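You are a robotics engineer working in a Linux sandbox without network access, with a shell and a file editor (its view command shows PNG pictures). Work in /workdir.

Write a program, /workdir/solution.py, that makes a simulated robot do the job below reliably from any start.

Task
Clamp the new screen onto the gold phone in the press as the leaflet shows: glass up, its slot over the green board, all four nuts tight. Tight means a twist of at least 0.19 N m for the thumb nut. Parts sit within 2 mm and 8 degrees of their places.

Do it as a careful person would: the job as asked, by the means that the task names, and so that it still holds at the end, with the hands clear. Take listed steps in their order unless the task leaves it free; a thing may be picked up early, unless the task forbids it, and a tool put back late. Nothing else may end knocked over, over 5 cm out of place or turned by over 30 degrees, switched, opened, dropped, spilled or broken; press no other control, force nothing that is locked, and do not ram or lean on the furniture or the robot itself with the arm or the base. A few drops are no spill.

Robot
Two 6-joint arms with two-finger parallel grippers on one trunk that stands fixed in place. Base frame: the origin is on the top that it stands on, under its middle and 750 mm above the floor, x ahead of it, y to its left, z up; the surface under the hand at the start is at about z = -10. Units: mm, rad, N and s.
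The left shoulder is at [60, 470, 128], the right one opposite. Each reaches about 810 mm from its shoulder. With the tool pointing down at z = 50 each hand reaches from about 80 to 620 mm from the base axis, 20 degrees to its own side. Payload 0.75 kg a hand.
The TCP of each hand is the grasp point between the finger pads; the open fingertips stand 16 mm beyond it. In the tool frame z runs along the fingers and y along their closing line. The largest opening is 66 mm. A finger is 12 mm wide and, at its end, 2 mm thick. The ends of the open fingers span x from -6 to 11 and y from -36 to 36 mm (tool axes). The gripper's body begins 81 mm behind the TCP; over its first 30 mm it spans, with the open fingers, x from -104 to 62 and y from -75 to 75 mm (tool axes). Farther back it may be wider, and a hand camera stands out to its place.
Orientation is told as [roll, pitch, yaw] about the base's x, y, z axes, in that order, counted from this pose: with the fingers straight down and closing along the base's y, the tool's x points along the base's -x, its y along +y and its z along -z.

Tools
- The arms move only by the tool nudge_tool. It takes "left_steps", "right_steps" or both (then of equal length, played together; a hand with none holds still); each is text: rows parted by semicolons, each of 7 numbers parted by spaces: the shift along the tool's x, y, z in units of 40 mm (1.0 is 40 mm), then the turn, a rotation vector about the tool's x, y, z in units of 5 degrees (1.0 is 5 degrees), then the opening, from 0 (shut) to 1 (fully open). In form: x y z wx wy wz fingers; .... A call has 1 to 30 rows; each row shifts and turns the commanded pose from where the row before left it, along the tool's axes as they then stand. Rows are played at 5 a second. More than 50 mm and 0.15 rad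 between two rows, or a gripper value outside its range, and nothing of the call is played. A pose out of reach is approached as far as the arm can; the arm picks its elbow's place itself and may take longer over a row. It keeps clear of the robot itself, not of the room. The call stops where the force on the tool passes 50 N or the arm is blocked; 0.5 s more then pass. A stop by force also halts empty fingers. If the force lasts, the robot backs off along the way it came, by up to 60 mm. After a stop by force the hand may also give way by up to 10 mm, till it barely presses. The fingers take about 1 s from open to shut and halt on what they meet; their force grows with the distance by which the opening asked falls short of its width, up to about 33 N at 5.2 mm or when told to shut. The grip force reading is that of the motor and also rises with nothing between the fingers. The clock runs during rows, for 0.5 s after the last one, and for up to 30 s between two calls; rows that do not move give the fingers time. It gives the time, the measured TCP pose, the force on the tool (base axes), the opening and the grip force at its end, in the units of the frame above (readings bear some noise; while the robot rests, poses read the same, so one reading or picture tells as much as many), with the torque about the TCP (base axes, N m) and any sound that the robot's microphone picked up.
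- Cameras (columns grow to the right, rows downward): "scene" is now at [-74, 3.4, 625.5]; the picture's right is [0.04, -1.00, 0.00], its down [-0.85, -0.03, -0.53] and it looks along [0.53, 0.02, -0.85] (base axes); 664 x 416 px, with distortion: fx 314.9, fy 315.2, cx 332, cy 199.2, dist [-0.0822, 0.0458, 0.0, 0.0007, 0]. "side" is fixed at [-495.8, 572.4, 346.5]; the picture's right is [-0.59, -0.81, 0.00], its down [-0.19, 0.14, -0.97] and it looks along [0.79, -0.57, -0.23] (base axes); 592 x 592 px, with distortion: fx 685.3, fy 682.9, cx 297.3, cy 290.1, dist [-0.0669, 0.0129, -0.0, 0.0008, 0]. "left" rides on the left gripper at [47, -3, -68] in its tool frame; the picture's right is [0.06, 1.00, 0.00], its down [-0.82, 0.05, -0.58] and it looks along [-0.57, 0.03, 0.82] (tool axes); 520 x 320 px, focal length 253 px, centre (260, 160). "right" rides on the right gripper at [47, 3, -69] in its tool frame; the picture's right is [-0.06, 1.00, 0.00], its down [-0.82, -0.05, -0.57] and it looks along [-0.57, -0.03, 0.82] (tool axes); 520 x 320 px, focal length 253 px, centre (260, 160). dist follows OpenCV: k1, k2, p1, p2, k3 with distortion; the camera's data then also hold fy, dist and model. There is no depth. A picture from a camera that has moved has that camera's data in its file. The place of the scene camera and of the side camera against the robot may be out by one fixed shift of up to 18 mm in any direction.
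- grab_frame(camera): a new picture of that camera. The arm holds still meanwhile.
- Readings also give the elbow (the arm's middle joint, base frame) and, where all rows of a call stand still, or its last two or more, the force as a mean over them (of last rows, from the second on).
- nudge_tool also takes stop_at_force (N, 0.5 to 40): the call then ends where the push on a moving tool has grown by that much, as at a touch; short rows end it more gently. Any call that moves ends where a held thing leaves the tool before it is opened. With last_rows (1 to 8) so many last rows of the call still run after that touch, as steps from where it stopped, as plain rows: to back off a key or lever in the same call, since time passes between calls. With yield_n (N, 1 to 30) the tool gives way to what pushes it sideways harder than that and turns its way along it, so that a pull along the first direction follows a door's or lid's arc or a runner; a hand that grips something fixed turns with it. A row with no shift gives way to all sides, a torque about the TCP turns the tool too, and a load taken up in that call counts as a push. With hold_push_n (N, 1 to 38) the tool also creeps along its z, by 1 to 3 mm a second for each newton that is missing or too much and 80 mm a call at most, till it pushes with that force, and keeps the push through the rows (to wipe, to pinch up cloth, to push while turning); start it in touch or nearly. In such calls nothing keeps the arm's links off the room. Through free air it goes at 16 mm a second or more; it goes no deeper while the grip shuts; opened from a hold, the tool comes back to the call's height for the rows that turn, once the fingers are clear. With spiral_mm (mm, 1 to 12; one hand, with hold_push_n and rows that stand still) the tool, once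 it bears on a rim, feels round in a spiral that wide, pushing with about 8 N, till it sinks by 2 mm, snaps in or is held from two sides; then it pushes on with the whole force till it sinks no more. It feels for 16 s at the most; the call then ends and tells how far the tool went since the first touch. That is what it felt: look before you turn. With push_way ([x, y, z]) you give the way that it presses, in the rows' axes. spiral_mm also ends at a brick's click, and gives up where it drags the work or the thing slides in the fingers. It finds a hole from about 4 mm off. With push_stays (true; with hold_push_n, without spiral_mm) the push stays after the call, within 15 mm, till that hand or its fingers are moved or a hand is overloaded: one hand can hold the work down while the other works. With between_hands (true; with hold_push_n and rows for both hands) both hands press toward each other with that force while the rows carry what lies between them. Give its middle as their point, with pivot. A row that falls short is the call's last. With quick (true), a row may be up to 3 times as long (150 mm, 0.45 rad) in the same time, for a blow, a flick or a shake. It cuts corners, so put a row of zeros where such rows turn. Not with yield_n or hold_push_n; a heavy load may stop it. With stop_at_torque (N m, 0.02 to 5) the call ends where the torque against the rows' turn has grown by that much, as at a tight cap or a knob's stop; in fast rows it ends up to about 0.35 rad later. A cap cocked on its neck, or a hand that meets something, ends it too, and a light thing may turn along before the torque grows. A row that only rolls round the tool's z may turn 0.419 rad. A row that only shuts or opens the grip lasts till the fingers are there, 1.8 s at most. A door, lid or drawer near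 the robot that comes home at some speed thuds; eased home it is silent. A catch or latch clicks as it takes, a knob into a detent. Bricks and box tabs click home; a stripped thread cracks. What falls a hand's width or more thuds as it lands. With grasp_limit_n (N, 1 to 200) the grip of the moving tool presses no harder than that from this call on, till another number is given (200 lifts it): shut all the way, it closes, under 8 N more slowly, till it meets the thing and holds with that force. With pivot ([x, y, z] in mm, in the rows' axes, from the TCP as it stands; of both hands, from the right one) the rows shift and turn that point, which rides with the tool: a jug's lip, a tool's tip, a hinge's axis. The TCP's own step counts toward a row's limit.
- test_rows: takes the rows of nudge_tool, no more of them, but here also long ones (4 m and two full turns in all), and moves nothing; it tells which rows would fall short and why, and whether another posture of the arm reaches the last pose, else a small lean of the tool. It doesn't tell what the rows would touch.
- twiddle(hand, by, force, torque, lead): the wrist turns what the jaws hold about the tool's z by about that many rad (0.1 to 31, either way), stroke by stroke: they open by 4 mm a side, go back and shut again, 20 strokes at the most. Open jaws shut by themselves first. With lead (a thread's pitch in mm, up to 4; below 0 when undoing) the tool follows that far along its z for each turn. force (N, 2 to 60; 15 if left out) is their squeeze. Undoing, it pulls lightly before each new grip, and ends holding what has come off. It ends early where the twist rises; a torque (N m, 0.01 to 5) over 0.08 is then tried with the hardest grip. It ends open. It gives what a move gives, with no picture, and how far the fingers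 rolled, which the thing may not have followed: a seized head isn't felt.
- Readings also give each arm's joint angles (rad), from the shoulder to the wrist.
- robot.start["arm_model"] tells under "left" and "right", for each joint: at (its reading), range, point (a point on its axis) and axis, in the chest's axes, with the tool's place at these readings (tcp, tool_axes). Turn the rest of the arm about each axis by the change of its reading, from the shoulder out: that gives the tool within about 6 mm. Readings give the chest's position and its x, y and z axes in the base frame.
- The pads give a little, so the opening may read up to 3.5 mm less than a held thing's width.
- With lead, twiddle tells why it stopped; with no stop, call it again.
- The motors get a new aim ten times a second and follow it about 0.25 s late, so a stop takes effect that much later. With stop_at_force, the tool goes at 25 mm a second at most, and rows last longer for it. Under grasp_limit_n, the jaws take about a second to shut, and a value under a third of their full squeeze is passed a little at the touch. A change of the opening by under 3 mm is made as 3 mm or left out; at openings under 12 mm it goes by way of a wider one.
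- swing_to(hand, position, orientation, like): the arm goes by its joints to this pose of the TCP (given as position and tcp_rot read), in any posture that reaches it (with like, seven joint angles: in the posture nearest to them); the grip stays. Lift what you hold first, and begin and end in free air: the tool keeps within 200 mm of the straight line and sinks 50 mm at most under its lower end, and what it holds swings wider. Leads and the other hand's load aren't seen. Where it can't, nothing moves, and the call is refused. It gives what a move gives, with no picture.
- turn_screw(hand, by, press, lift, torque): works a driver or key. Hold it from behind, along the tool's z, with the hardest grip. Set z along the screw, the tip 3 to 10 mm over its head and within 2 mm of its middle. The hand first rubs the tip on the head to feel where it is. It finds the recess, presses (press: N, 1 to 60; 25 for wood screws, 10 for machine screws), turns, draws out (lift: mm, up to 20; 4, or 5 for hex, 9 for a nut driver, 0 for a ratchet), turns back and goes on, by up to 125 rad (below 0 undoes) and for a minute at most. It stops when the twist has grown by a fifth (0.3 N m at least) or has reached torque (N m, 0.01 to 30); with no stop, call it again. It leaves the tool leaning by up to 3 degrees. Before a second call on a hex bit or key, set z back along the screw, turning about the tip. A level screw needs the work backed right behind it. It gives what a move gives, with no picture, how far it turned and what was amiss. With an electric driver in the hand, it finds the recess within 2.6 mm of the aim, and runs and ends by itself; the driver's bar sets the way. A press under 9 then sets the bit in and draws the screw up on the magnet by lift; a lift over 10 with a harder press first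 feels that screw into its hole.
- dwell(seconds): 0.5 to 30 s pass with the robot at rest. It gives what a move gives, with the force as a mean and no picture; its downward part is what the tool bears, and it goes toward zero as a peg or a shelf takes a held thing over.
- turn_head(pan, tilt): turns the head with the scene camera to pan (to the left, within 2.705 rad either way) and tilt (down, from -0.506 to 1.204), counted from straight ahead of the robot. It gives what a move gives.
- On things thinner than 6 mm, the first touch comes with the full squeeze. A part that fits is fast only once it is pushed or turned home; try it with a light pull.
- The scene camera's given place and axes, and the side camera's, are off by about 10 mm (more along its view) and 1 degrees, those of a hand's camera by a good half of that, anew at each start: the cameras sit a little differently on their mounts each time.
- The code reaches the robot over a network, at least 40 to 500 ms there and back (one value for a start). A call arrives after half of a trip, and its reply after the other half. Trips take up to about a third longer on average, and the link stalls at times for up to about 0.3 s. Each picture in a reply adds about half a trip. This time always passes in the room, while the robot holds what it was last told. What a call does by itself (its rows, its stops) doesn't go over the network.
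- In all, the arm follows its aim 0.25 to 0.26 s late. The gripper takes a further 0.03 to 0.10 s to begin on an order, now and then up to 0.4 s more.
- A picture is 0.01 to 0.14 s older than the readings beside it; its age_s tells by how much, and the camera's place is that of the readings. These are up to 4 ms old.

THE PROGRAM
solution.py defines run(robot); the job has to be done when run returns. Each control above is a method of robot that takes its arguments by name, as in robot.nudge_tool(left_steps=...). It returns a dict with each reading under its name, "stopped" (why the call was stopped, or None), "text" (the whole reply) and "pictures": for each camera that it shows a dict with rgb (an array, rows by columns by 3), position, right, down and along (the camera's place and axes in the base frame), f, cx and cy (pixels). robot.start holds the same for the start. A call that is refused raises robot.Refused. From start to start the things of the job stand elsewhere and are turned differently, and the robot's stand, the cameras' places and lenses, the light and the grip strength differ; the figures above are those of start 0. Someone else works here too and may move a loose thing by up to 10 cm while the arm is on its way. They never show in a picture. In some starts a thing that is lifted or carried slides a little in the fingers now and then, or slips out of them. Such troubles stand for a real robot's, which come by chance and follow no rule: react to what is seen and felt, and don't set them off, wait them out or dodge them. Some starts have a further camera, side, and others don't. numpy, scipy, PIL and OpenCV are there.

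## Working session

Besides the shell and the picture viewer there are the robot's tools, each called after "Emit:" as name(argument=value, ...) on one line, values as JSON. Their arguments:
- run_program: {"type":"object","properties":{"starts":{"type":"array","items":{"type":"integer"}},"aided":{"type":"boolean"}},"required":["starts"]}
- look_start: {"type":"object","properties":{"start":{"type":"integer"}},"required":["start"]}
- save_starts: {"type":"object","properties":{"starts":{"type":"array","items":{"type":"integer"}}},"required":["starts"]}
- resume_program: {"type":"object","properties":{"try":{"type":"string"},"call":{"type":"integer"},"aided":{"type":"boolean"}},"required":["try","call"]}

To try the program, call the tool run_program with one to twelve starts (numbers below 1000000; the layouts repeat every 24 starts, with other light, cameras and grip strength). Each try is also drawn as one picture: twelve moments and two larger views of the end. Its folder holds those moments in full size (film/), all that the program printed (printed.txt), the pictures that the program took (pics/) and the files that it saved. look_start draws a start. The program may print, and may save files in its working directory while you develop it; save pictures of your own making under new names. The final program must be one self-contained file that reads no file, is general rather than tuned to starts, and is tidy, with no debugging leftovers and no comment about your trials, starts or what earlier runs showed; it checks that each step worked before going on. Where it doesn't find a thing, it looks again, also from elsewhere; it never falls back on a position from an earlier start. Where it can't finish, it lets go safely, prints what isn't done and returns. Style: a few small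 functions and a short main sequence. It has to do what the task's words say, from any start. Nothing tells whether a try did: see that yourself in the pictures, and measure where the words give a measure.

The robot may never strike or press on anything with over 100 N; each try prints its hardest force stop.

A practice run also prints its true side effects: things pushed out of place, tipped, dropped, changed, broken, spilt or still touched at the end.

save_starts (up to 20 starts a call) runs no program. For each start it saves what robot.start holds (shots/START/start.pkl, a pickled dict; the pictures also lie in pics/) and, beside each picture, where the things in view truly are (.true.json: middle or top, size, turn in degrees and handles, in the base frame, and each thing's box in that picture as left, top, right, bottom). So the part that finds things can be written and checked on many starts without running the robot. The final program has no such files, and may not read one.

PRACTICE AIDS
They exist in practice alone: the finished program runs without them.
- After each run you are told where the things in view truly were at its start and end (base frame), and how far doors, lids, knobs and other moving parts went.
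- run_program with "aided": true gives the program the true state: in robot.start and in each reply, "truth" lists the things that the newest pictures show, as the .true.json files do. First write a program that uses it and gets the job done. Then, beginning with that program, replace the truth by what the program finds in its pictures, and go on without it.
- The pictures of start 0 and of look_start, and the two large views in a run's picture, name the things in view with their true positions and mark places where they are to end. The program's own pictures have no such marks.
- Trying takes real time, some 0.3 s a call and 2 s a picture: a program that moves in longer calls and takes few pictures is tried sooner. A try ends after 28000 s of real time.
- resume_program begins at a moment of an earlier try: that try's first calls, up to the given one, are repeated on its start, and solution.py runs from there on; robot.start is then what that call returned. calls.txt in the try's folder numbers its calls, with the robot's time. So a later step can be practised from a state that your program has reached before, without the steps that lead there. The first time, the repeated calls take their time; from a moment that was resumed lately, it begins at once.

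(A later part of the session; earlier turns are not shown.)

View /workdir/v/a.png

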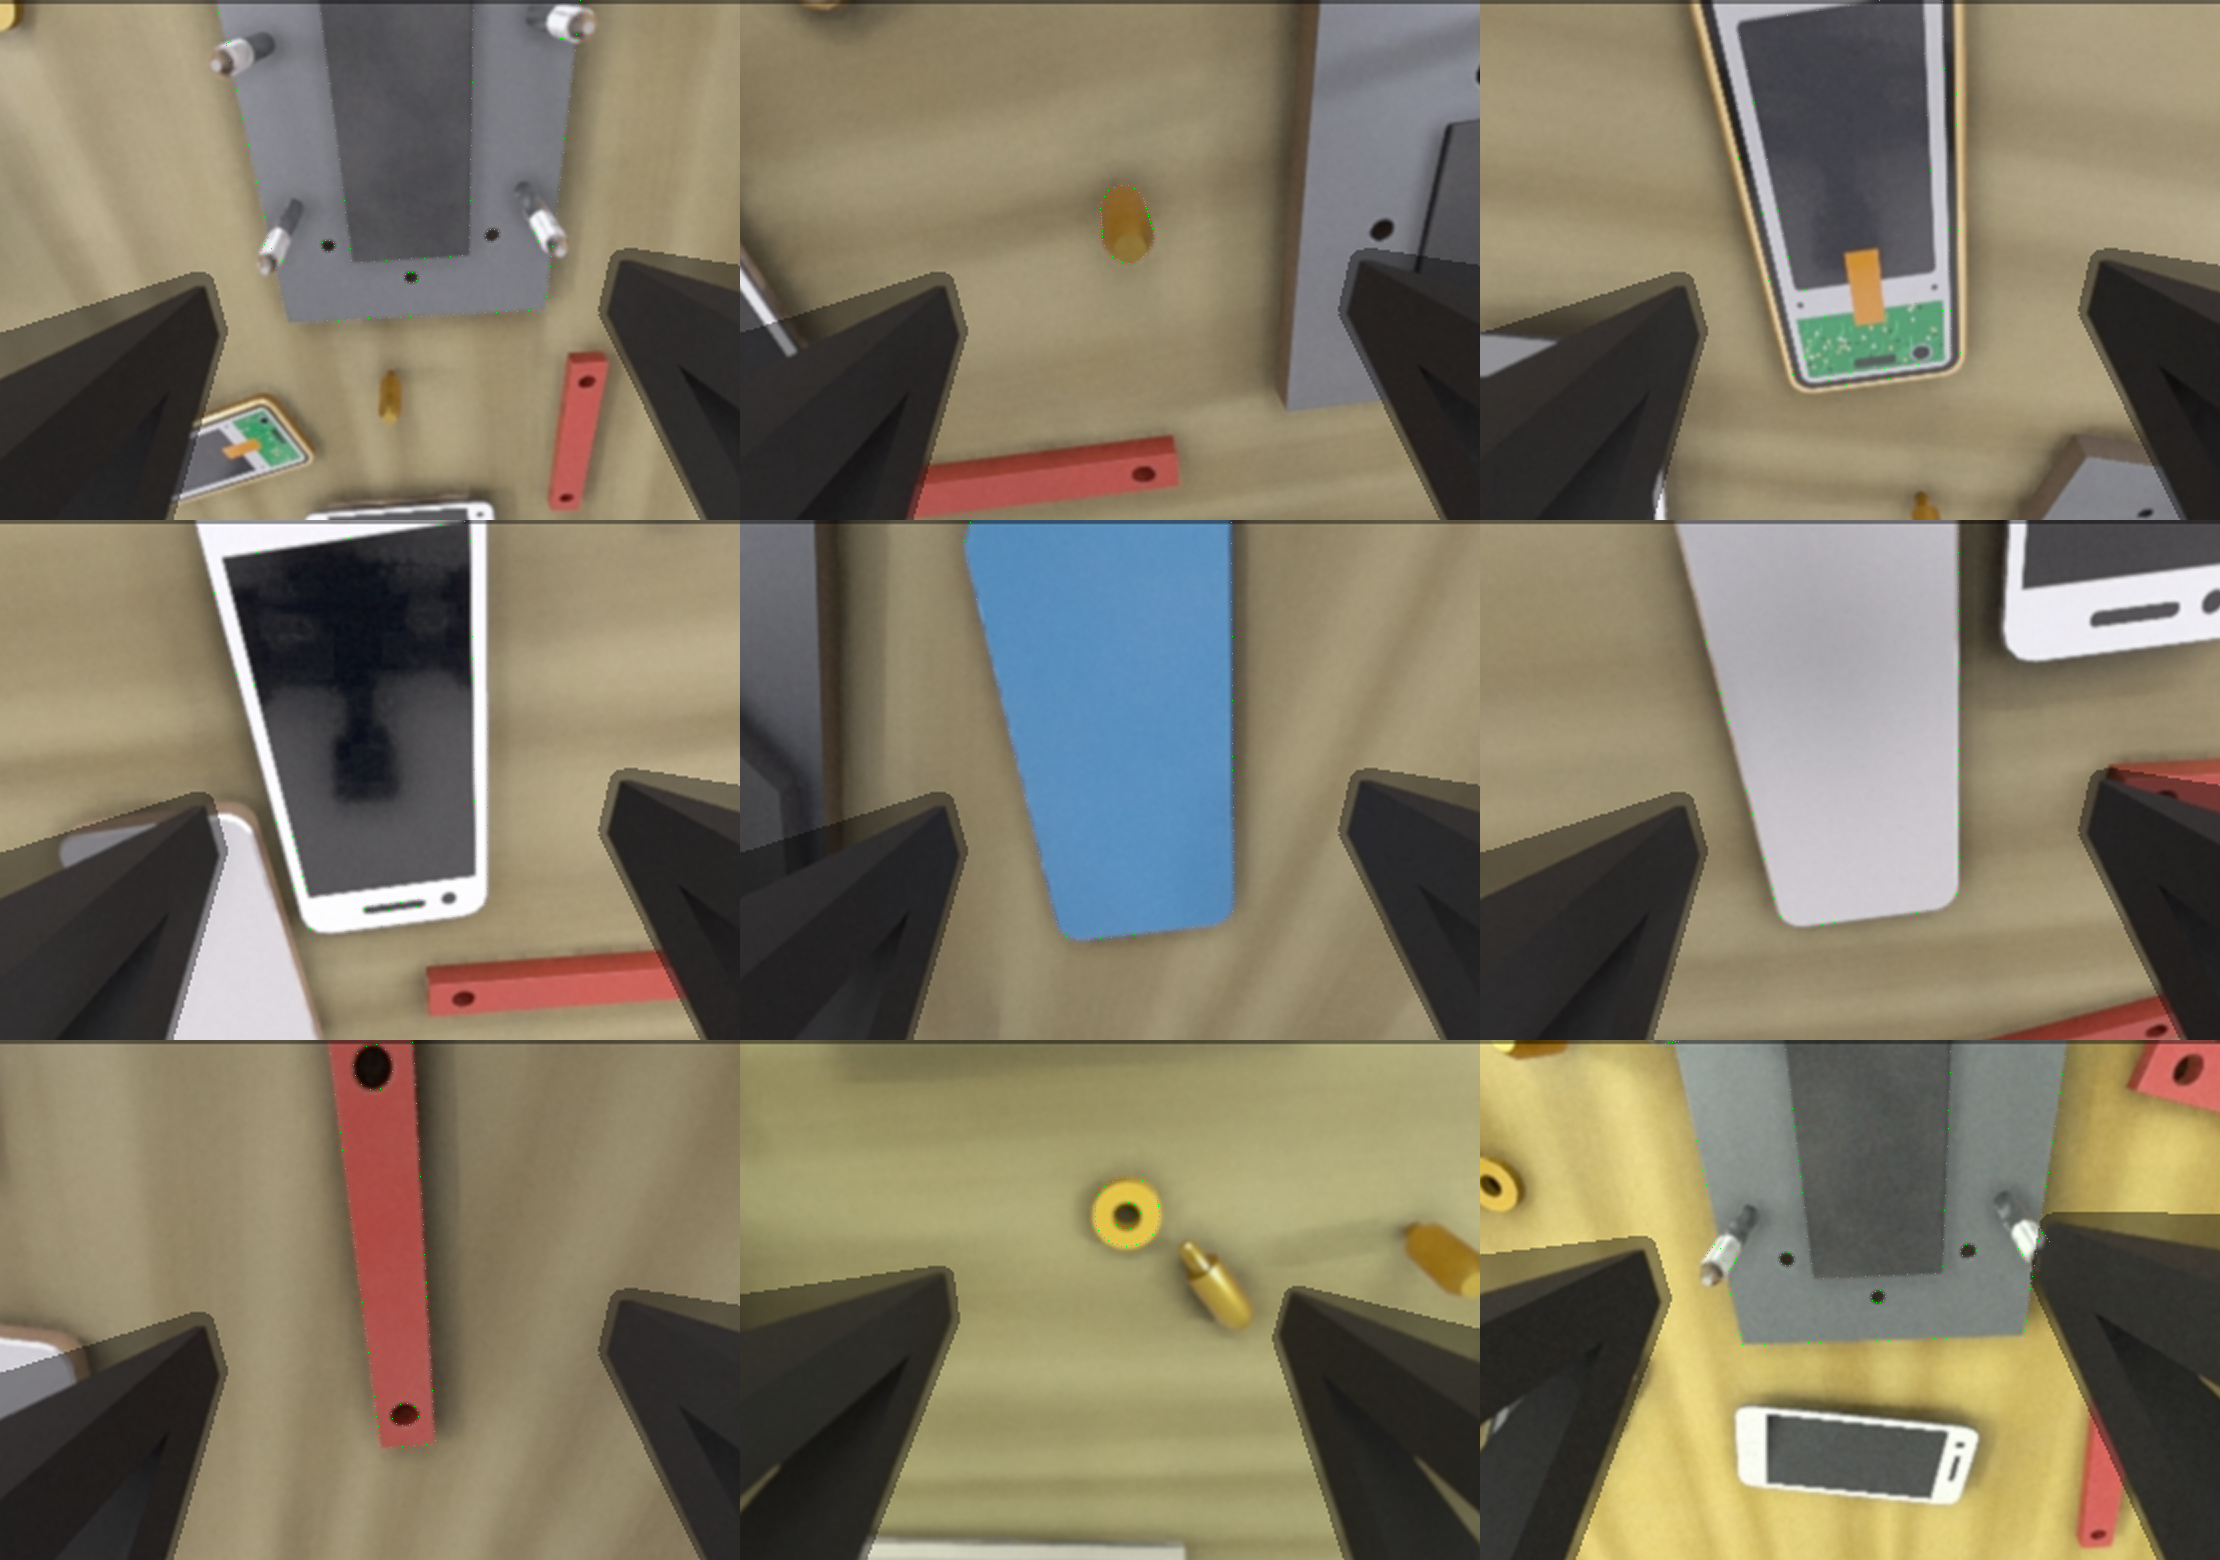

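```bash
cd /workdir && cat src/a_core.py && ls -la . src runs
```

```text
"""Clamp a new screen onto a phone in a screw press, in the order of the press's leaflet.

Lengths are in mm and angles in rad. Poses are 4 x 4 matrices. A part's frame lies at the middle of
its underside. A hand's frame lies between the fingertips, with z toward the wrist and x away from
the hand's camera. The kit's measures are nominal; their common scale is measured at each start.
"""
import cv2
import numpy as np
from numpy import pi
from numpy.linalg import inv, norm
from scipy.optimize import least_squares
from scipy.spatial.transform import Rotation


class Trouble(Exception):
    """A step did not work out."""


# ---------------------------------------------------------------- poses

def pose(place=(0, 0, 0), turn=(0, 0, 0)):
    frame = np.eye(4)
    frame[:3, :3] = cv2.Rodrigues(np.array(turn, float))[0]
    frame[:3, 3] = place
    return frame


def level(place, yaw=0.0):
    return pose(place, (0, 0, yaw))


def from_axes(place, axes):
    return pose(place, Rotation.from_matrix(np.transpose(axes)).as_rotvec())


def twist(frame):
    return np.r_[frame[:3, 3], Rotation.from_matrix(frame[:3, :3]).as_rotvec()]


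def apply(frame, points):
    return np.asarray(points) @ frame[:3, :3].T + frame[:3, 3]


def raised(frame, height):
    return pose((0, 0, height)) @ frame


def bearing(vector):
    return np.arctan2(vector[1], vector[0])


def wrapped(angle):
    return (angle + pi) % (2 * pi) - pi


def apart(a, b):
    return norm(a[:2, 3] - b[:2, 3])


# ---------------------------------------------------------------- shapes

DARK = np.array([-1, -1, -1]) / 3
GOLD = np.array([0.5, 0.3, -0.8])
BLUE = np.array([-0.5, -0.2, 0.7])
RED = np.array([0.8, -0.7, -0.1])
GREEN = np.array([-0.6, 0.8, -0.2])

DECK = 14
HOLES = [(68.5, 0), (50, 36), (50, -36), (-50, 36), (-50, -36), (-68.5, 0)]
STUDS = [(31, 48), (-31, -48), (31, -48), (-31, 48)]
STUD_TOP = 72
SLABS = {"phone": (124, 59, 8), "screen": (123.5, 58.5, 2.4), "pad": (123, 58, 6),
         "plate": (123, 58, 10), "bar": (122, 18, 10)}
ROUNDS = {"peg": [(9, 6), (30, 6), (36, 3.7)], "washer": [(0, 10), (6, 10)],
          "nut": [(3, 13), (12, 13)]}


def ring(x, y, z, radius, count=24):
    turn = np.arange(count) * 2 * pi / count
    return np.c_[x + radius * np.cos(turn), y + radius * np.sin(turn), np.full(count, z)]


def oblong(length, width, z, radius=0.01, x=0.0):
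    turn = (np.arange(4)[:, None] + np.linspace(0, 1, 5)).ravel() * pi / 2
    signs = np.repeat([(1, 1), (-1, 1), (-1, -1), (1, -1)], 5, axis=0)
    corners = signs * (length / 2 - radius, width / 2 - radius) + (x, 0)
    return np.c_[corners + radius * np.c_[np.cos(turn), np.sin(turn)], np.full(20, z)]


def edges(line, colour, count, closed=True):
    """Rows of point, tangent and the colour that the line's left side has more of."""
    line = np.vstack([line, line[:1]]) if closed else np.array(line, float)
    steps = np.diff(line, axis=0)
    ends = np.cumsum(norm(steps, axis=1))
    along = (np.arange(count) + 0.5) / count * ends[-1]
    index = np.searchsorted(ends, along)
    tangents = steps[index] / norm(steps[index], axis=1, keepdims=True)
    points = line[index + 1] - tangents * (ends[index] - along)[:, None]
    return np.c_[points, tangents, np.tile(colour, (count, 1))]


def silhouette(points, eye):
    """The points that bound a convex body, anticlockwise as the eye sees them."""
    back = (eye - points.mean(0)) / norm(eye - points.mean(0))
    across = np.cross((0.1, 1, 0.2), back)
    rays = (points - eye) / ((eye - points) @ back)[:, None]
    plane = np.c_[rays @ across, rays @ np.cross(back, across)]
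    return points[cv2.convexHull(np.float32(plane * 1000), returnPoints=False).ravel()]


def body(kind):
    if kind in ROUNDS:
        return np.vstack([ring(0, 0, z, radius) for z, radius in ROUNDS[kind]])
    length, width, height = SLABS[kind]
    return np.vstack([oblong(length, width, z, 1 if kind == "bar" else 8) for z in (0, height)])


def press_edges(eye):
    found = [edges(oblong(180, 124, DECK), 0.3 * DARK + BLUE, 120),
             edges(oblong(116, 52, DECK + 2), DARK, 60)]
    found += [edges(ring(x, y, DECK, 2.95), DARK, 10) for x, y in HOLES]
    for x, y in STUDS:
        side = np.cross((0, 0, 1), eye - (x, y, 0))
        side *= 4.05 / norm(side)
        low, high = np.array([x, y, DECK + 35]), np.array([x, y, DECK + 47])
        found += [edges([low + side, high + side], -DARK, 5, False),
                  edges([high - side, low - side], -DARK, 5, False)]
    return found


def outline(kind, eye):
    """The edges of a thing that an eye in its frame sees."""
    if kind == "press":
        return np.vstack(press_edges(eye))
    top = body(kind)[:, 2].max()
    if kind in ROUNDS:
        found = [edges(silhouette(body(kind), eye), DARK if kind == "nut" else GOLD, 48)]
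        if kind != "peg":
            found.append(edges(ring(0, 0, top, 4.3), DARK, 16))
    elif kind == "phone":
        found = [edges(oblong(118, 54, top, 6), DARK, 48), edges(oblong(113, 48.7, top, 4), -DARK, 48),
                 edges(oblong(67.5, 40.2, top, 1, -11.6), DARK, 32),
                 edges(oblong(22.7, 43.5, top, x=43.2), GREEN, 24)]
    elif kind == "screen":
        found = [edges(body(kind)[20:], BLUE - DARK, 60), edges(oblong(92, 51.5, top), DARK, 60),
                 edges(oblong(2.6, 19, top, 1.2, 53.8), DARK, 14)]
    elif kind == "bar":
        found = [edges(silhouette(body(kind), eye), RED, 70)]
        found += [edges(ring(x, 0, top, 4.3), DARK, 12) for x in (-48, 48)]
    else:
        found = [edges(body(kind)[20:], BLUE - 0.4 * DARK * (kind == "plate"), 90)]
    return np.vstack(found)


def finger_corners(width, side, up):
    """A finger's section, up from its tip: near outer, near inner, far inner and far outer corner."""
    near, far = -8.25 - 0.2 * up, 1.7 + 0.362 * up
    inner, outer = side * (width / 2 + 0.1 * up), side * (width / 2 + 1.65 + 0.436 * up)
    return np.array([(near, outer, up), (near, inner, up), (far, inner, up), (far, outer, up)])


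def finger_edges(width):
    found = []
    for side in (1, -1):
        tip, root = finger_corners(width, side, 0), finger_corners(width, side, 36)
        for line, count in (([root[0], tip[0]], 24), (tip[1:3], 10), ([tip[2], root[2]], 24)):
            found.append(edges(line[::-side], DARK, count, False))
    return np.vstack(found)


# ---------------------------------------------------------------- pictures

class View:
    """A picture with the pose of its camera."""

    def __init__(self, picture, camera):
        self.rgb = cv2.GaussianBlur(np.float32(picture["rgb"]), (0, 0), 0.7) + 12
        self.log = np.log(self.rgb)
        self.camera, self.eye = camera, camera[:3, 3]
        self.focal = np.array([picture["f"], picture.get("fy", picture["f"])])
        self.centre = np.array([picture["cx"], picture["cy"]]) - 0.5
        self.lens = picture.get("dist", (0, 0))
        self.free = np.zeros(self.rgb.shape[:2], np.float32)
        self.free[2:-2, 2:-2] = 1

    def pixels(self, points):
        local = apply(inv(self.camera), points)
        flat = local[..., :2] / np.maximum(local[..., 2:], 1)
        square = np.minimum((flat ** 2).sum(-1, keepdims=True), 2)
        return flat * (1 + self.lens[0] * square + self.lens[1] * square ** 2) * self.focal + self.centre

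    @staticmethod
    def read(image, pixels):
        """The image's values at these pixels; zero outside it."""
        spots = np.float32(pixels).reshape(-1, 2)
        padded = np.resize(spots, (len(spots) // 512 + 1, 512, 2))
        values = cv2.remap(image, padded, None, cv2.INTER_LINEAR).reshape(-1, *image.shape[2:])
        return values[:len(spots)].reshape(pixels.shape[:-1] + image.shape[2:])

    def hide(self, points):
        """Leaves what lies behind this convex body out of all fits."""
        hull = cv2.convexHull(np.int32(np.clip(self.pixels(points), -9999, 9999)))
        cv2.fillConvexPoly(self.free, hull, 0)
        cv2.polylines(self.free, [hull], True, 0, 7)

    def edge_gaps(self, spots, normals, colours, reach):
        """How far along each normal an edge lies, which spots are in view and which have an edge."""
        steps = np.arange(-reach - 1, reach + 1.1, 0.5)
        strip = self.read(self.rgb, spots[:, None] + steps[:, None] * normals[:, None])
        slope = (strip[:, :-2] - strip[:, 2:]) / (strip.mean(1, keepdims=True) + 1)
        strength, steps = np.einsum("nsc,nc->ns", slope, colours), steps[1:-1]
        low, mid, high = strength[:, :-2], strength[:, 1:-1], strength[:, 2:]
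        peaks = mid * (mid >= low) * (mid >= high) * np.exp(-0.5 * (steps[1:-1] / reach) ** 2)
        best = np.arange(len(spots)), peaks.argmax(1)
        shift = (low - high)[best] / np.minimum((low - 2 * mid + high)[best], -1e-9) / 4
        gaps = steps[1:-1][best[1]] + np.clip(shift, -0.5, 0.5)
        seen = self.read(self.free, spots) > 0.99
        return gaps, seen, seen & (peaks[best] > 0.02)

    def fit(self, shape, guess, spread, reaches=(5, 3, 2, 2), about=None):
        """The pose near the guess at which a shape's edges meet the picture's, and the share that do.

        spread is the guess's uncertainty as a twist in its own frame, or in the frame `about`.
        """
        about = guess if about is None else about
        inside, prior, state = inv(about) @ guess, 1 / np.square(spread), np.zeros(6)

        def placed(x):
            return about @ pose(x[:3], x[3:]) @ inside

        for reach in reaches:
            rows = shape(apply(inv(placed(state)), self.eye))
            spots = self.pixels(apply(placed(state), rows[:, :3]))
            along = self.pixels(apply(placed(state), rows[:, :3] + 0.1 * rows[:, 3:6])) - spots
            normals = along[:, ::-1] * (-1, 1) / (norm(along, axis=1, keepdims=True) + 1e-9)
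            gaps, seen, found = self.edge_gaps(spots, normals, rows[:, 6:], reach)
            slopes = np.transpose([((self.pixels(apply(placed(state + step), rows[:, :3])) - spots)
                                    * normals).sum(1) for step in np.eye(6) * 1e-4]) * 1e4
            step = np.zeros(6)
            for _ in range(8):
                weights = found / (1 + ((gaps - slopes @ step) * 4 / reach) ** 2)
                weights *= 4 * min(1, 30 / (weights.sum() + 1))
                step = np.linalg.solve(slopes.T * weights @ slopes + np.diag(prior),
                                       slopes.T * weights @ gaps - prior * state)
            state += step
        met = found & (abs(gaps - slopes @ step) < 0.9)
        return placed(state), met.sum() / max(seen.sum(), 0.35 * len(rows))

    def match(self, rows, places, yaws, gap):
        """Scores a shape's edges at many level poses by the contrast found gap mm to either side."""
        points, colours = rows[:, :3], np.float32(rows[:, 6:])
        inward = np.cross(apply(inv(level(places[0], yaws[0])), self.eye) - points, rows[:, 3:6])
        inward *= gap / norm(inward, axis=1, keepdims=True)
        pairs, scores = np.array([points + inward, points - inward]), []
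        for start in range(0, len(places), 2000):
            yaw = yaws[start:start + 2000, None, None]
            x, y, z = np.moveaxis(pairs, -1, 0)
            turned = np.stack([np.cos(yaw) * x - np.sin(yaw) * y, np.sin(yaw) * x + np.cos(yaw) * y,
                               z + 0 * yaw], -1)
            spots = self.pixels(turned + places[start:start + 2000, None, None])
            values, seen = self.read(self.log, spots), self.read(self.free, spots).min(1) > 0.99
            contrast = np.tanh(((values[:, 0] - values[:, 1]) * colours).sum(-1) / 0.2)
            scores.append((contrast * seen).sum(1) / np.maximum(seen.sum(1), 0.6 * len(rows)))
        return np.concatenate(scores)


# ---------------------------------------------------------------- arms

TIPS = pose((0, 0, 16), (0, pi, 0))
MOUNTS = {"left": pose((46.2, -3.08, -68.62), (-0.4901, -0.4617, 1.4593)),
          "right": pose((46.1, 2.78, -67.53), (-0.4689, -0.4979, 1.5741))}
FULL_OPENING = 66


def camera_of(picture):
    return from_axes(picture["position"], [picture[axis] for axis in ("right", "down", "along")])


class Arm:
    """An arm with the errors of its joints' zeros and of its camera's mount taken out."""

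    def __init__(self, robot, name):
        model, used = robot.start["arm_model"][name], [0, 1, 3, 4, 5, 6]
        chest = np.array(robot.start["chest position"])
        self.robot, self.name, self.side = robot, name, 1 if name == "left" else -1
        self.zero, self.axes = np.array(model["at"])[used], np.array(model["axis"])[used]
        self.axes /= norm(self.axes, axis=1, keepdims=True)
        self.pivots = np.array(model["point"])[used] + chest
        self.home = from_axes(model["tcp"] + chest, model["tool_axes"]) @ TIPS
        self.mount = inv(TIPS) @ MOUNTS[name]
        self.offsets, self.lead, self.opening = np.zeros(6), np.zeros(6), FULL_OPENING
        self.note(robot.start)

    def forward(self, joints):
        """The hand's pose at these joint angles, and its Jacobian."""
        frame, axes, pivots = np.eye(4), [], []
        for axis, pivot, angle in zip(self.axes, self.pivots, joints - self.zero):
            axes.append(frame[:3, :3] @ axis)
            pivots.append(apply(frame, pivot))
            frame = frame @ pose(pivot, axis * angle) @ pose(-pivot)
        frame = frame @ self.home
        return frame, np.c_[np.cross(axes, frame[:3, 3] - pivots), axes].T

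    def solve(self, target, joints):
        for _ in range(30):
            frame, jacobian = self.forward(joints)
            step = np.linalg.solve(jacobian, np.r_[(target - frame)[:3, 3], twist(target @ inv(frame))[3:]])
            joints = joints + step / max(1, abs(step).max() / 0.3)
            if abs(step).max() < 1e-5:
                return joints
        raise Trouble("a pose is out of the %s arm's reach" % self.name)

    def note(self, reply):
        place, angles = reply[self.name + "_position"], reply[self.name + "_tcp_rot"]
        tool = pose(place, Rotation.from_euler("xyz", angles).as_rotvec()) @ pose(turn=(0, pi, 0))
        self.joints = self.solve(tool @ TIPS, np.delete(reply[self.name + "_joint angles"], 2))
        self.width, self.reply = reply[self.name + "_width"], reply

    @property
    def hand(self):
        return self.forward(self.joints + self.offsets)[0]

    def radius(self, frame):
        """How far the wrist stands out from the shoulder with the hand at this pose."""
        return norm(apply(frame, (0, 0, 216))[:2] - self.pivots[0, :2])

    def slack(self):
        """How far each joint's command has to lead it before friction lets it move."""
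        return np.array([4, 1 + self.radius(self.hand) / 45, 6, 3, 4, 4]) / 1000

    def route(self, target, pace):
        """Motor angles along a straight line; the wrist rolls the way that stays within its range."""
        start, goal = self.hand, self.solve(target, self.joints + self.offsets)
        roll = wrapped(goal[5]) - self.joints[5] - self.offsets[5]
        end = target @ pose(turn=(0, 0, -roll * (self.axes[5] @ self.home[:3, 2])))
        shift, turn = (end - start)[:3, 3], twist(inv(start) @ end)[3:]
        count = int(np.ceil(1.25 * max(norm(shift) / pace, (norm(turn) + abs(roll)) / 0.125) + 1e-9))
        path, joints = [], self.joints + self.offsets
        for share in np.arange(1, count + 1) / count:
            share -= np.sin(2 * pi * share) / (8 * pi)
            joints = self.solve(pose(shift * share) @ start @ pose(turn=turn * share), joints)
            path.append(joints - self.offsets + np.eye(6)[5] * roll * share)
        return path

    def rows(self, aims):
        tools = [self.forward(aim)[0] @ inv(TIPS) for aim in aims]
        steps = [twist(inv(a) @ b) / np.repeat([40, np.radians(5)], 3) for a, b in zip(tools, tools[1:])]
        return "; ".join(" ".join("%.5f" % value for value in (*step, self.opening / FULL_OPENING))
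                         for step in steps)

    def play(self, aims, **options):
        """Leads the joints' commands through these angles, from the present command on."""
        aims = [self.joints + self.lead] + aims
        for start in range(0, len(aims) - 1, 30):
            part = aims[start:start + 31]
            self.note(self.robot.nudge_tool(**{self.name + "_steps": self.rows(part)}, **options))
            self.lead = np.clip(part[-1] - self.joints, -self.slack(), self.slack())
            if self.reply["stopped"]:
                break

    def move(self, target, pace=35, **options):
        slack, last, lead, aims = self.slack(), self.joints, self.lead, []
        for joints in self.route(target, pace):
            lead = np.clip(lead + 8 * (joints - last), -slack, slack)
            aims.append(joints + lead)
            last = joints
        self.play(aims + aims[-1:], **options)

    def trim(self, target, point):
        """Brings a point of the hand's frame over its place at the target, by the wrist alone."""
        frame, jacobian = self.forward(self.joints + self.offsets)
        lever = frame[:3, :3] @ point
        slopes = (jacobian[:3] + np.cross(jacobian[3:].T, lever).T)[:2, 3:5]
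        step = np.linalg.solve(slopes, (apply(target, point) - apply(frame, point))[:2])
        aim = self.joints + self.lead
        aim[3:5] = self.joints[3:5] + step + np.clip(8 * step, -self.slack()[3:5], self.slack()[3:5])
        self.play([aim, aim])

    def grip(self, opening, **options):
        self.opening = min(opening, FULL_OPENING)
        self.play([self.joints + self.lead] * 2, **options)

    def snap(self):
        """A picture from the hand; its camera's place also gives the finest reading of the joints."""
        picture = self.robot.grab_frame(camera=self.name)["pictures"][self.name]
        aim = self.joints + self.lead
        self.joints = self.solve(camera_of(picture) @ inv(MOUNTS[self.name]) @ TIPS, self.joints)
        self.lead = aim - self.joints
        return picture

    def look(self):
        picture = self.snap()
        view = View(picture, self.hand @ self.mount)
        for side in (1, -1):
            corners = [finger_corners(self.width, side, up) for up in (0, 45)]
            view.hide(apply(self.hand, np.vstack(corners + [corners[1] + (-8, 0, 5)])))
        return view
.:
total 409916
drwxr-xr-x  8 agent agent      4096 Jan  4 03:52 .
drwxr-xr-x 22 root  root       4096 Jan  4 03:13 ..
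-rw-r--r--  1 agent agent      2022 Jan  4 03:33 ba1.py
-rw-r--r--  1 agent agent 123527606 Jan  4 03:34 ba2.pkl
-rw-r--r--  1 agent agent      1971 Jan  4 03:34 ba2.py
-rw-r--r--  1 agent agent 123620847 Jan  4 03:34 ba3.pkl
-rw-r--r--  1 agent agent      2872 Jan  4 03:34 ba3.py
-rw-r--r--  1 agent agent      2041 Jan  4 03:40 ba4.py
-rw-r--r--  1 agent agent  60649921 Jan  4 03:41 cal1.pkl
-rw-r--r--  1 agent agent      1402 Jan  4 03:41 cal1.py
-rw-r--r--  1 agent agent      3128 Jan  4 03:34 ef.py
-rw-r--r--  1 agent agent 111837744 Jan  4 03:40 fing.pkl
-rw-r--r--  1 agent agent      2461 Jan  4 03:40 fing.py
-rw-r--r--  1 agent agent      2402 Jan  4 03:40 fing2.py
-rw-r--r--  1 agent agent       402 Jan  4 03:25 geo.py
-rw-r--r--  1 agent agent       932 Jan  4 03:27 mont.py
drwxr-xr-x  2 agent agent      4096 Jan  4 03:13 pics
drwxr-xr-x 13 agent agent      4096 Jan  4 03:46 runs
drwxr-xr-x 26 agent agent      4096 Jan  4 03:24 shots
-rw-r--r--  1 agent agent      2567 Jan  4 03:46 solution.py
drwxr-xr-x  2 agent agent      4096 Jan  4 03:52 src
drwxr-xr-x  3 agent agent      4096 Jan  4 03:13 start0
-rw-r--r--  1 agent agent      1076 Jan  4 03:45 stiff.py
-rw-r--r--  1 agent agent      1512 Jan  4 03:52 t1.py
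-rw-r--r--  1 agent agent       759 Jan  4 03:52 t_load.py
-rw-r--r--  1 agent agent       942 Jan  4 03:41 top.py
-rw-r--r--  1 agent agent       284 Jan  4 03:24 tr.py
drwxr-xr-x  2 agent agent      4096 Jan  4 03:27 v

runs:
total 52
drwxr-xr-x 13 agent agent 4096 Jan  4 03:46 .
drwxr-xr-x  8 agent agent 4096 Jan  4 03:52 ..
drwxr-xr-x  4 agent agent 4096 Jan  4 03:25 003_start0
drwxr-xr-x  4 agent agent 4096 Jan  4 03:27 004_start0
drwxr-xr-x  4 agent agent 4096 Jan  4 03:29 005_start0
drwxr-xr-x  4 agent agent 4096 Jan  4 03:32 006_start0
drwxr-xr-x  4 agent agent 4096 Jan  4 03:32 006_start12
drwxr-xr-x  4 agent agent 4096 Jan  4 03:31 006_start16
drwxr-xr-x  4 agent agent 4096 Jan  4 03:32 006_start8
drwxr-xr-x  4 agent agent 4096 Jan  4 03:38 007_start0
drwxr-xr-x  4 agent agent 4096 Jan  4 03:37 007_start12
drwxr-xr-x  4 agent agent 4096 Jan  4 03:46 008_start21
drwxr-xr-x  4 agent agent 4096 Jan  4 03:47 008_start8

src:
total 28
drwxr-xr-x 2 agent agent  4096 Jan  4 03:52 .
drwxr-xr-x 8 agent agent  4096 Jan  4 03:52 ..
-rw-r--r-- 1 agent agent 18346 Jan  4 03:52 a_core.py
```

```bash
cd /workdir && cat t_load.py t1.py tr.py mont.py solution.py
```

```text
import glob
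exec(''.join(open(f).read() for f in sorted(glob.glob('/workdir/src/*.py'))))
import pickle,time
from mont import mont
np.set_printoptions(suppress=True,precision=2,linewidth=170)
def draw(view,items,k=2,crop=None):
    o=cv2.resize(np.uint8(np.clip((view.rgb-12)/255,0,1)**.75*255*(.6+.4*view.free[...,None]))[...,::-1],None,fx=k,fy=k,interpolation=cv2.INTER_CUBIC)
    for it in items:
        shape,T=it[:2]; col=it[2] if len(it)>2 else (0,255,0)
        for p in view.pixels(apply(T,shape(apply(inv(T),view.eye))[:,:3])):
            if abs(p).max()<5000: cv2.circle(o,(int((p[0]+.5)*k),int((p[1]+.5)*k)),1 if k>2 else 0,col,-1)
    return o
def scaled(kind,s):
    def f(eye):
        r=outline(kind,eye/s); r[:,:3]*=s; return r
    return f
from t_load import *
W=pickle.load(open('cal1.pkl','rb'))
K={'gold phone':'phone','new screen':'screen','blue rubber pad':'pad','pressure plate':'plate','red clamp bar':'bar','brass peg':'peg','yellow washer':'washer','press base':'press'}
ims=[]
for st in(0,12):
    D=W[st]; s=D['truth'][0]['size'][0]/180; z0=D['truth'][0]['foot_top_z'][0]
    for l in D['log']:
        if l['tag'] not in K: continue
        h=l['hand']; kind=K[l['tag']]; cam=np.eye(4); cam[:3,:3]=l['C']; cam[:3,3]=l['pos']
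        v=View(l['pic'],cam); hand=cam@inv(inv(TIPS)@MOUNTS[h]); 
        m=MOUNTS[h].copy(); m[:3,3]+=l['x'][6:9]; m[:3,:3]=Rotation.from_rotvec(l['x'][9:12]).as_matrix()@m[:3,:3]; hand=cam@inv(m)@TIPS
        for side in (1, -1):
            corners = [finger_corners(66, side, up) for up in (0, 45)]
            v.hide(apply(hand, np.vstack(corners + [corners[1] + (-8, 0, 5)])))
        t=min((t for t in D['truth'] if t['name']==l['tag']),key=lambda t:norm(np.subtract(t['centre'][:2],hand[:2,3])))
        if t['tilt']: continue
        g=level([*t['centre'][:2],t['foot_top_z'][0]],np.radians(t['yaw']+90*(kind=='bar')))
        T,q=v.fit(scaled(kind,s),g,[5,5,4,.005,.005,.05],(8,6,4,3,2,2))
        print(st,h[0],kind,int(hand[2,3]-z0),(T-g)[:3,3],np.degrees(twist(inv(g)@T)[3:]),'%.2f'%q)
        if hand[2,3]-z0<70 or kind=='press':
            if sum(k==(st,kind) for k,_ in ims)<1: ims.append(((st,kind),draw(v,[(scaled(kind,s),T)],2)[:520,150:890]))
mont([i for _,i in ims[:9]],'v/a.png',3,rot=False)
import json,glob,pickle
def truth(s):
    out=[]
    for f in sorted(glob.glob(f'shots/{s}/pics/*.true.json')):
        for t in json.load(open(f))['things']:
            if not any(t['name']==o['name'] and t.get('centre')==o.get('centre') for o in out): out.append(t)
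    return out
import cv2,glob,numpy as np,sys
def mont(fs,out,cols=3,scale=1,rot=True,crop=None):
    ims=[]
    for f in fs:
        i=cv2.imread(f) if isinstance(f,str) else f
        if rot and i.shape[:2]==(320,520): i=cv2.rotate(i,cv2.ROTATE_180)
        if crop: i=i[crop[1]:crop[3],crop[0]:crop[2]]
        if scale!=1: i=cv2.resize(i,None,fx=scale,fy=scale,interpolation=cv2.INTER_CUBIC)
        i=i.copy()
        if isinstance(f,str): cv2.putText(i,f.split('/')[-1][:-4],(3,12),0,0.45,(0,255,255),1)
        ims.append(i)
    h=max(i.shape[0] for i in ims); w=max(i.shape[1] for i in ims)
    ims=[cv2.copyMakeBorder(i,0,h-i.shape[0],0,w-i.shape[1],0) for i in ims]
    while len(ims)%cols: ims.append(np.zeros_like(ims[0]))
    cv2.imwrite(out,np.vstack([np.hstack(ims[r:r+cols]) for r in range(0,len(ims),cols)]))
def pics(run): return sorted(f for f in glob.glob(f'runs/{run}*/pics/*.png') if not f.split('/')[-1].startswith('000'))
import numpy as np, cv2, time, pickle
from scipy.spatial.transform import Rotation
np.set_printoptions(suppress=True,precision=1,linewidth=160)
inv=np.linalg.inv
def pose(p=(0,0,0),turn=(0,0,0)):
    T=np.eye(4); T[:3,:3]=cv2.Rodrigues(np.array(turn,float))[0]; T[:3,3]=p; return T
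def twist(T): return np.r_[T[:3,3],Rotation.from_matrix(T[:3,:3]).as_rotvec()]
DOWN=pose(turn=(0,np.pi,0))
class Arm:
    def __init__(s,robot,name):
        s.robot,s.name=robot,name; m=robot.start['arm_model'][name]; j=[0,1,3,4,5,6]
        s.at=np.array(m['at'])[j]; s.axes=np.array(m['axis'])[j]; s.axes/=np.linalg.norm(s.axes,axis=1,keepdims=True)
        s.points=np.array(m['point'])[j]+robot.start['chest position']
        s.home=pose(np.add(m['tcp'],robot.start['chest position']),Rotation.from_matrix(np.transpose(m['tool_axes'])).as_rotvec())
        s.read(robot.start)
    def fk(s,q,jac=False):
        T=np.eye(4); ax=[];pt=[]
        for a,p,d in zip(s.axes,s.points,q-s.at):
            ax.append(T[:3,:3]@a); pt.append(T[:3,:3]@p+T[:3,3])
            S=pose(turn=a*d); S[:3,3]=p-S[:3,:3]@p; T=T@S
        T=T@s.home
        return (T,np.c_[np.cross(ax,T[:3,3]-np.array(pt)),ax].T) if jac else T
    def ik(s,T,q):
        for _ in range(20):
            F,J=s.fk(q,True); e=np.r_[T[:3,3]-F[:3,3],twist(T@inv(F))[3:]]
            d=np.linalg.solve(J,e); q=q+d/max(1,abs(d).max()/.3)
            if abs(d).max()<1e-5: break
        return q
    def read(s,r):
        s.r=r; n=s.name
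        T=pose(r[n+'_position'],Rotation.from_euler('xyz',r[n+'_tcp_rot']).as_rotvec())@DOWN
        s.q=s.ik(T,np.delete(r[n+'_joint angles'],2))
    def play(s,Ts,g=1,**kw):
        rows=[' '.join('%.5f'%v for v in [*(t[:3]/40),*(np.degrees(t[3:])/5),g]) for t in (twist(inv(a)@b) for a,b in zip(Ts,Ts[1:]))]
        s.read(s.robot.nudge_tool(**{s.name+'_steps':'; '.join(rows)},**kw))
def run(robot):
    for n,sg in(('right',-1),('left',1)):
      a=Arm(robot,n)
      for p in([300,20*sg,130],[200,250*sg,130]):
        t=time.time(); c=robot.dwell(seconds=.5)['clock']
        r=robot.swing_to(hand=n,position=p,orientation=[0,0,0]); a.read(r)
        qc=a.ik(pose(p)@DOWN,a.q); print(n,p,'swing %.1f %.1f'%(r['clock']-c,time.time()-t),(qc-a.q)*1e3,r[n+'_position'])
        for d in(.05,-.05,.05,-.05,.015,.015,.01,.005,.003,.003,.003):
            q2=qc+d; a.play([a.fk(qc),a.fk((qc+q2)/2),a.fk(q2),a.fk(q2)]); qc=q2
            print('  ',d,(qc-a.q)*1e3,a.r[n+'_wrist_force'],a.r[n+'_wrist_torque'])
      robot.swing_to(hand=n,position=[300,350*sg,200],orientation=[0,0,0])
```

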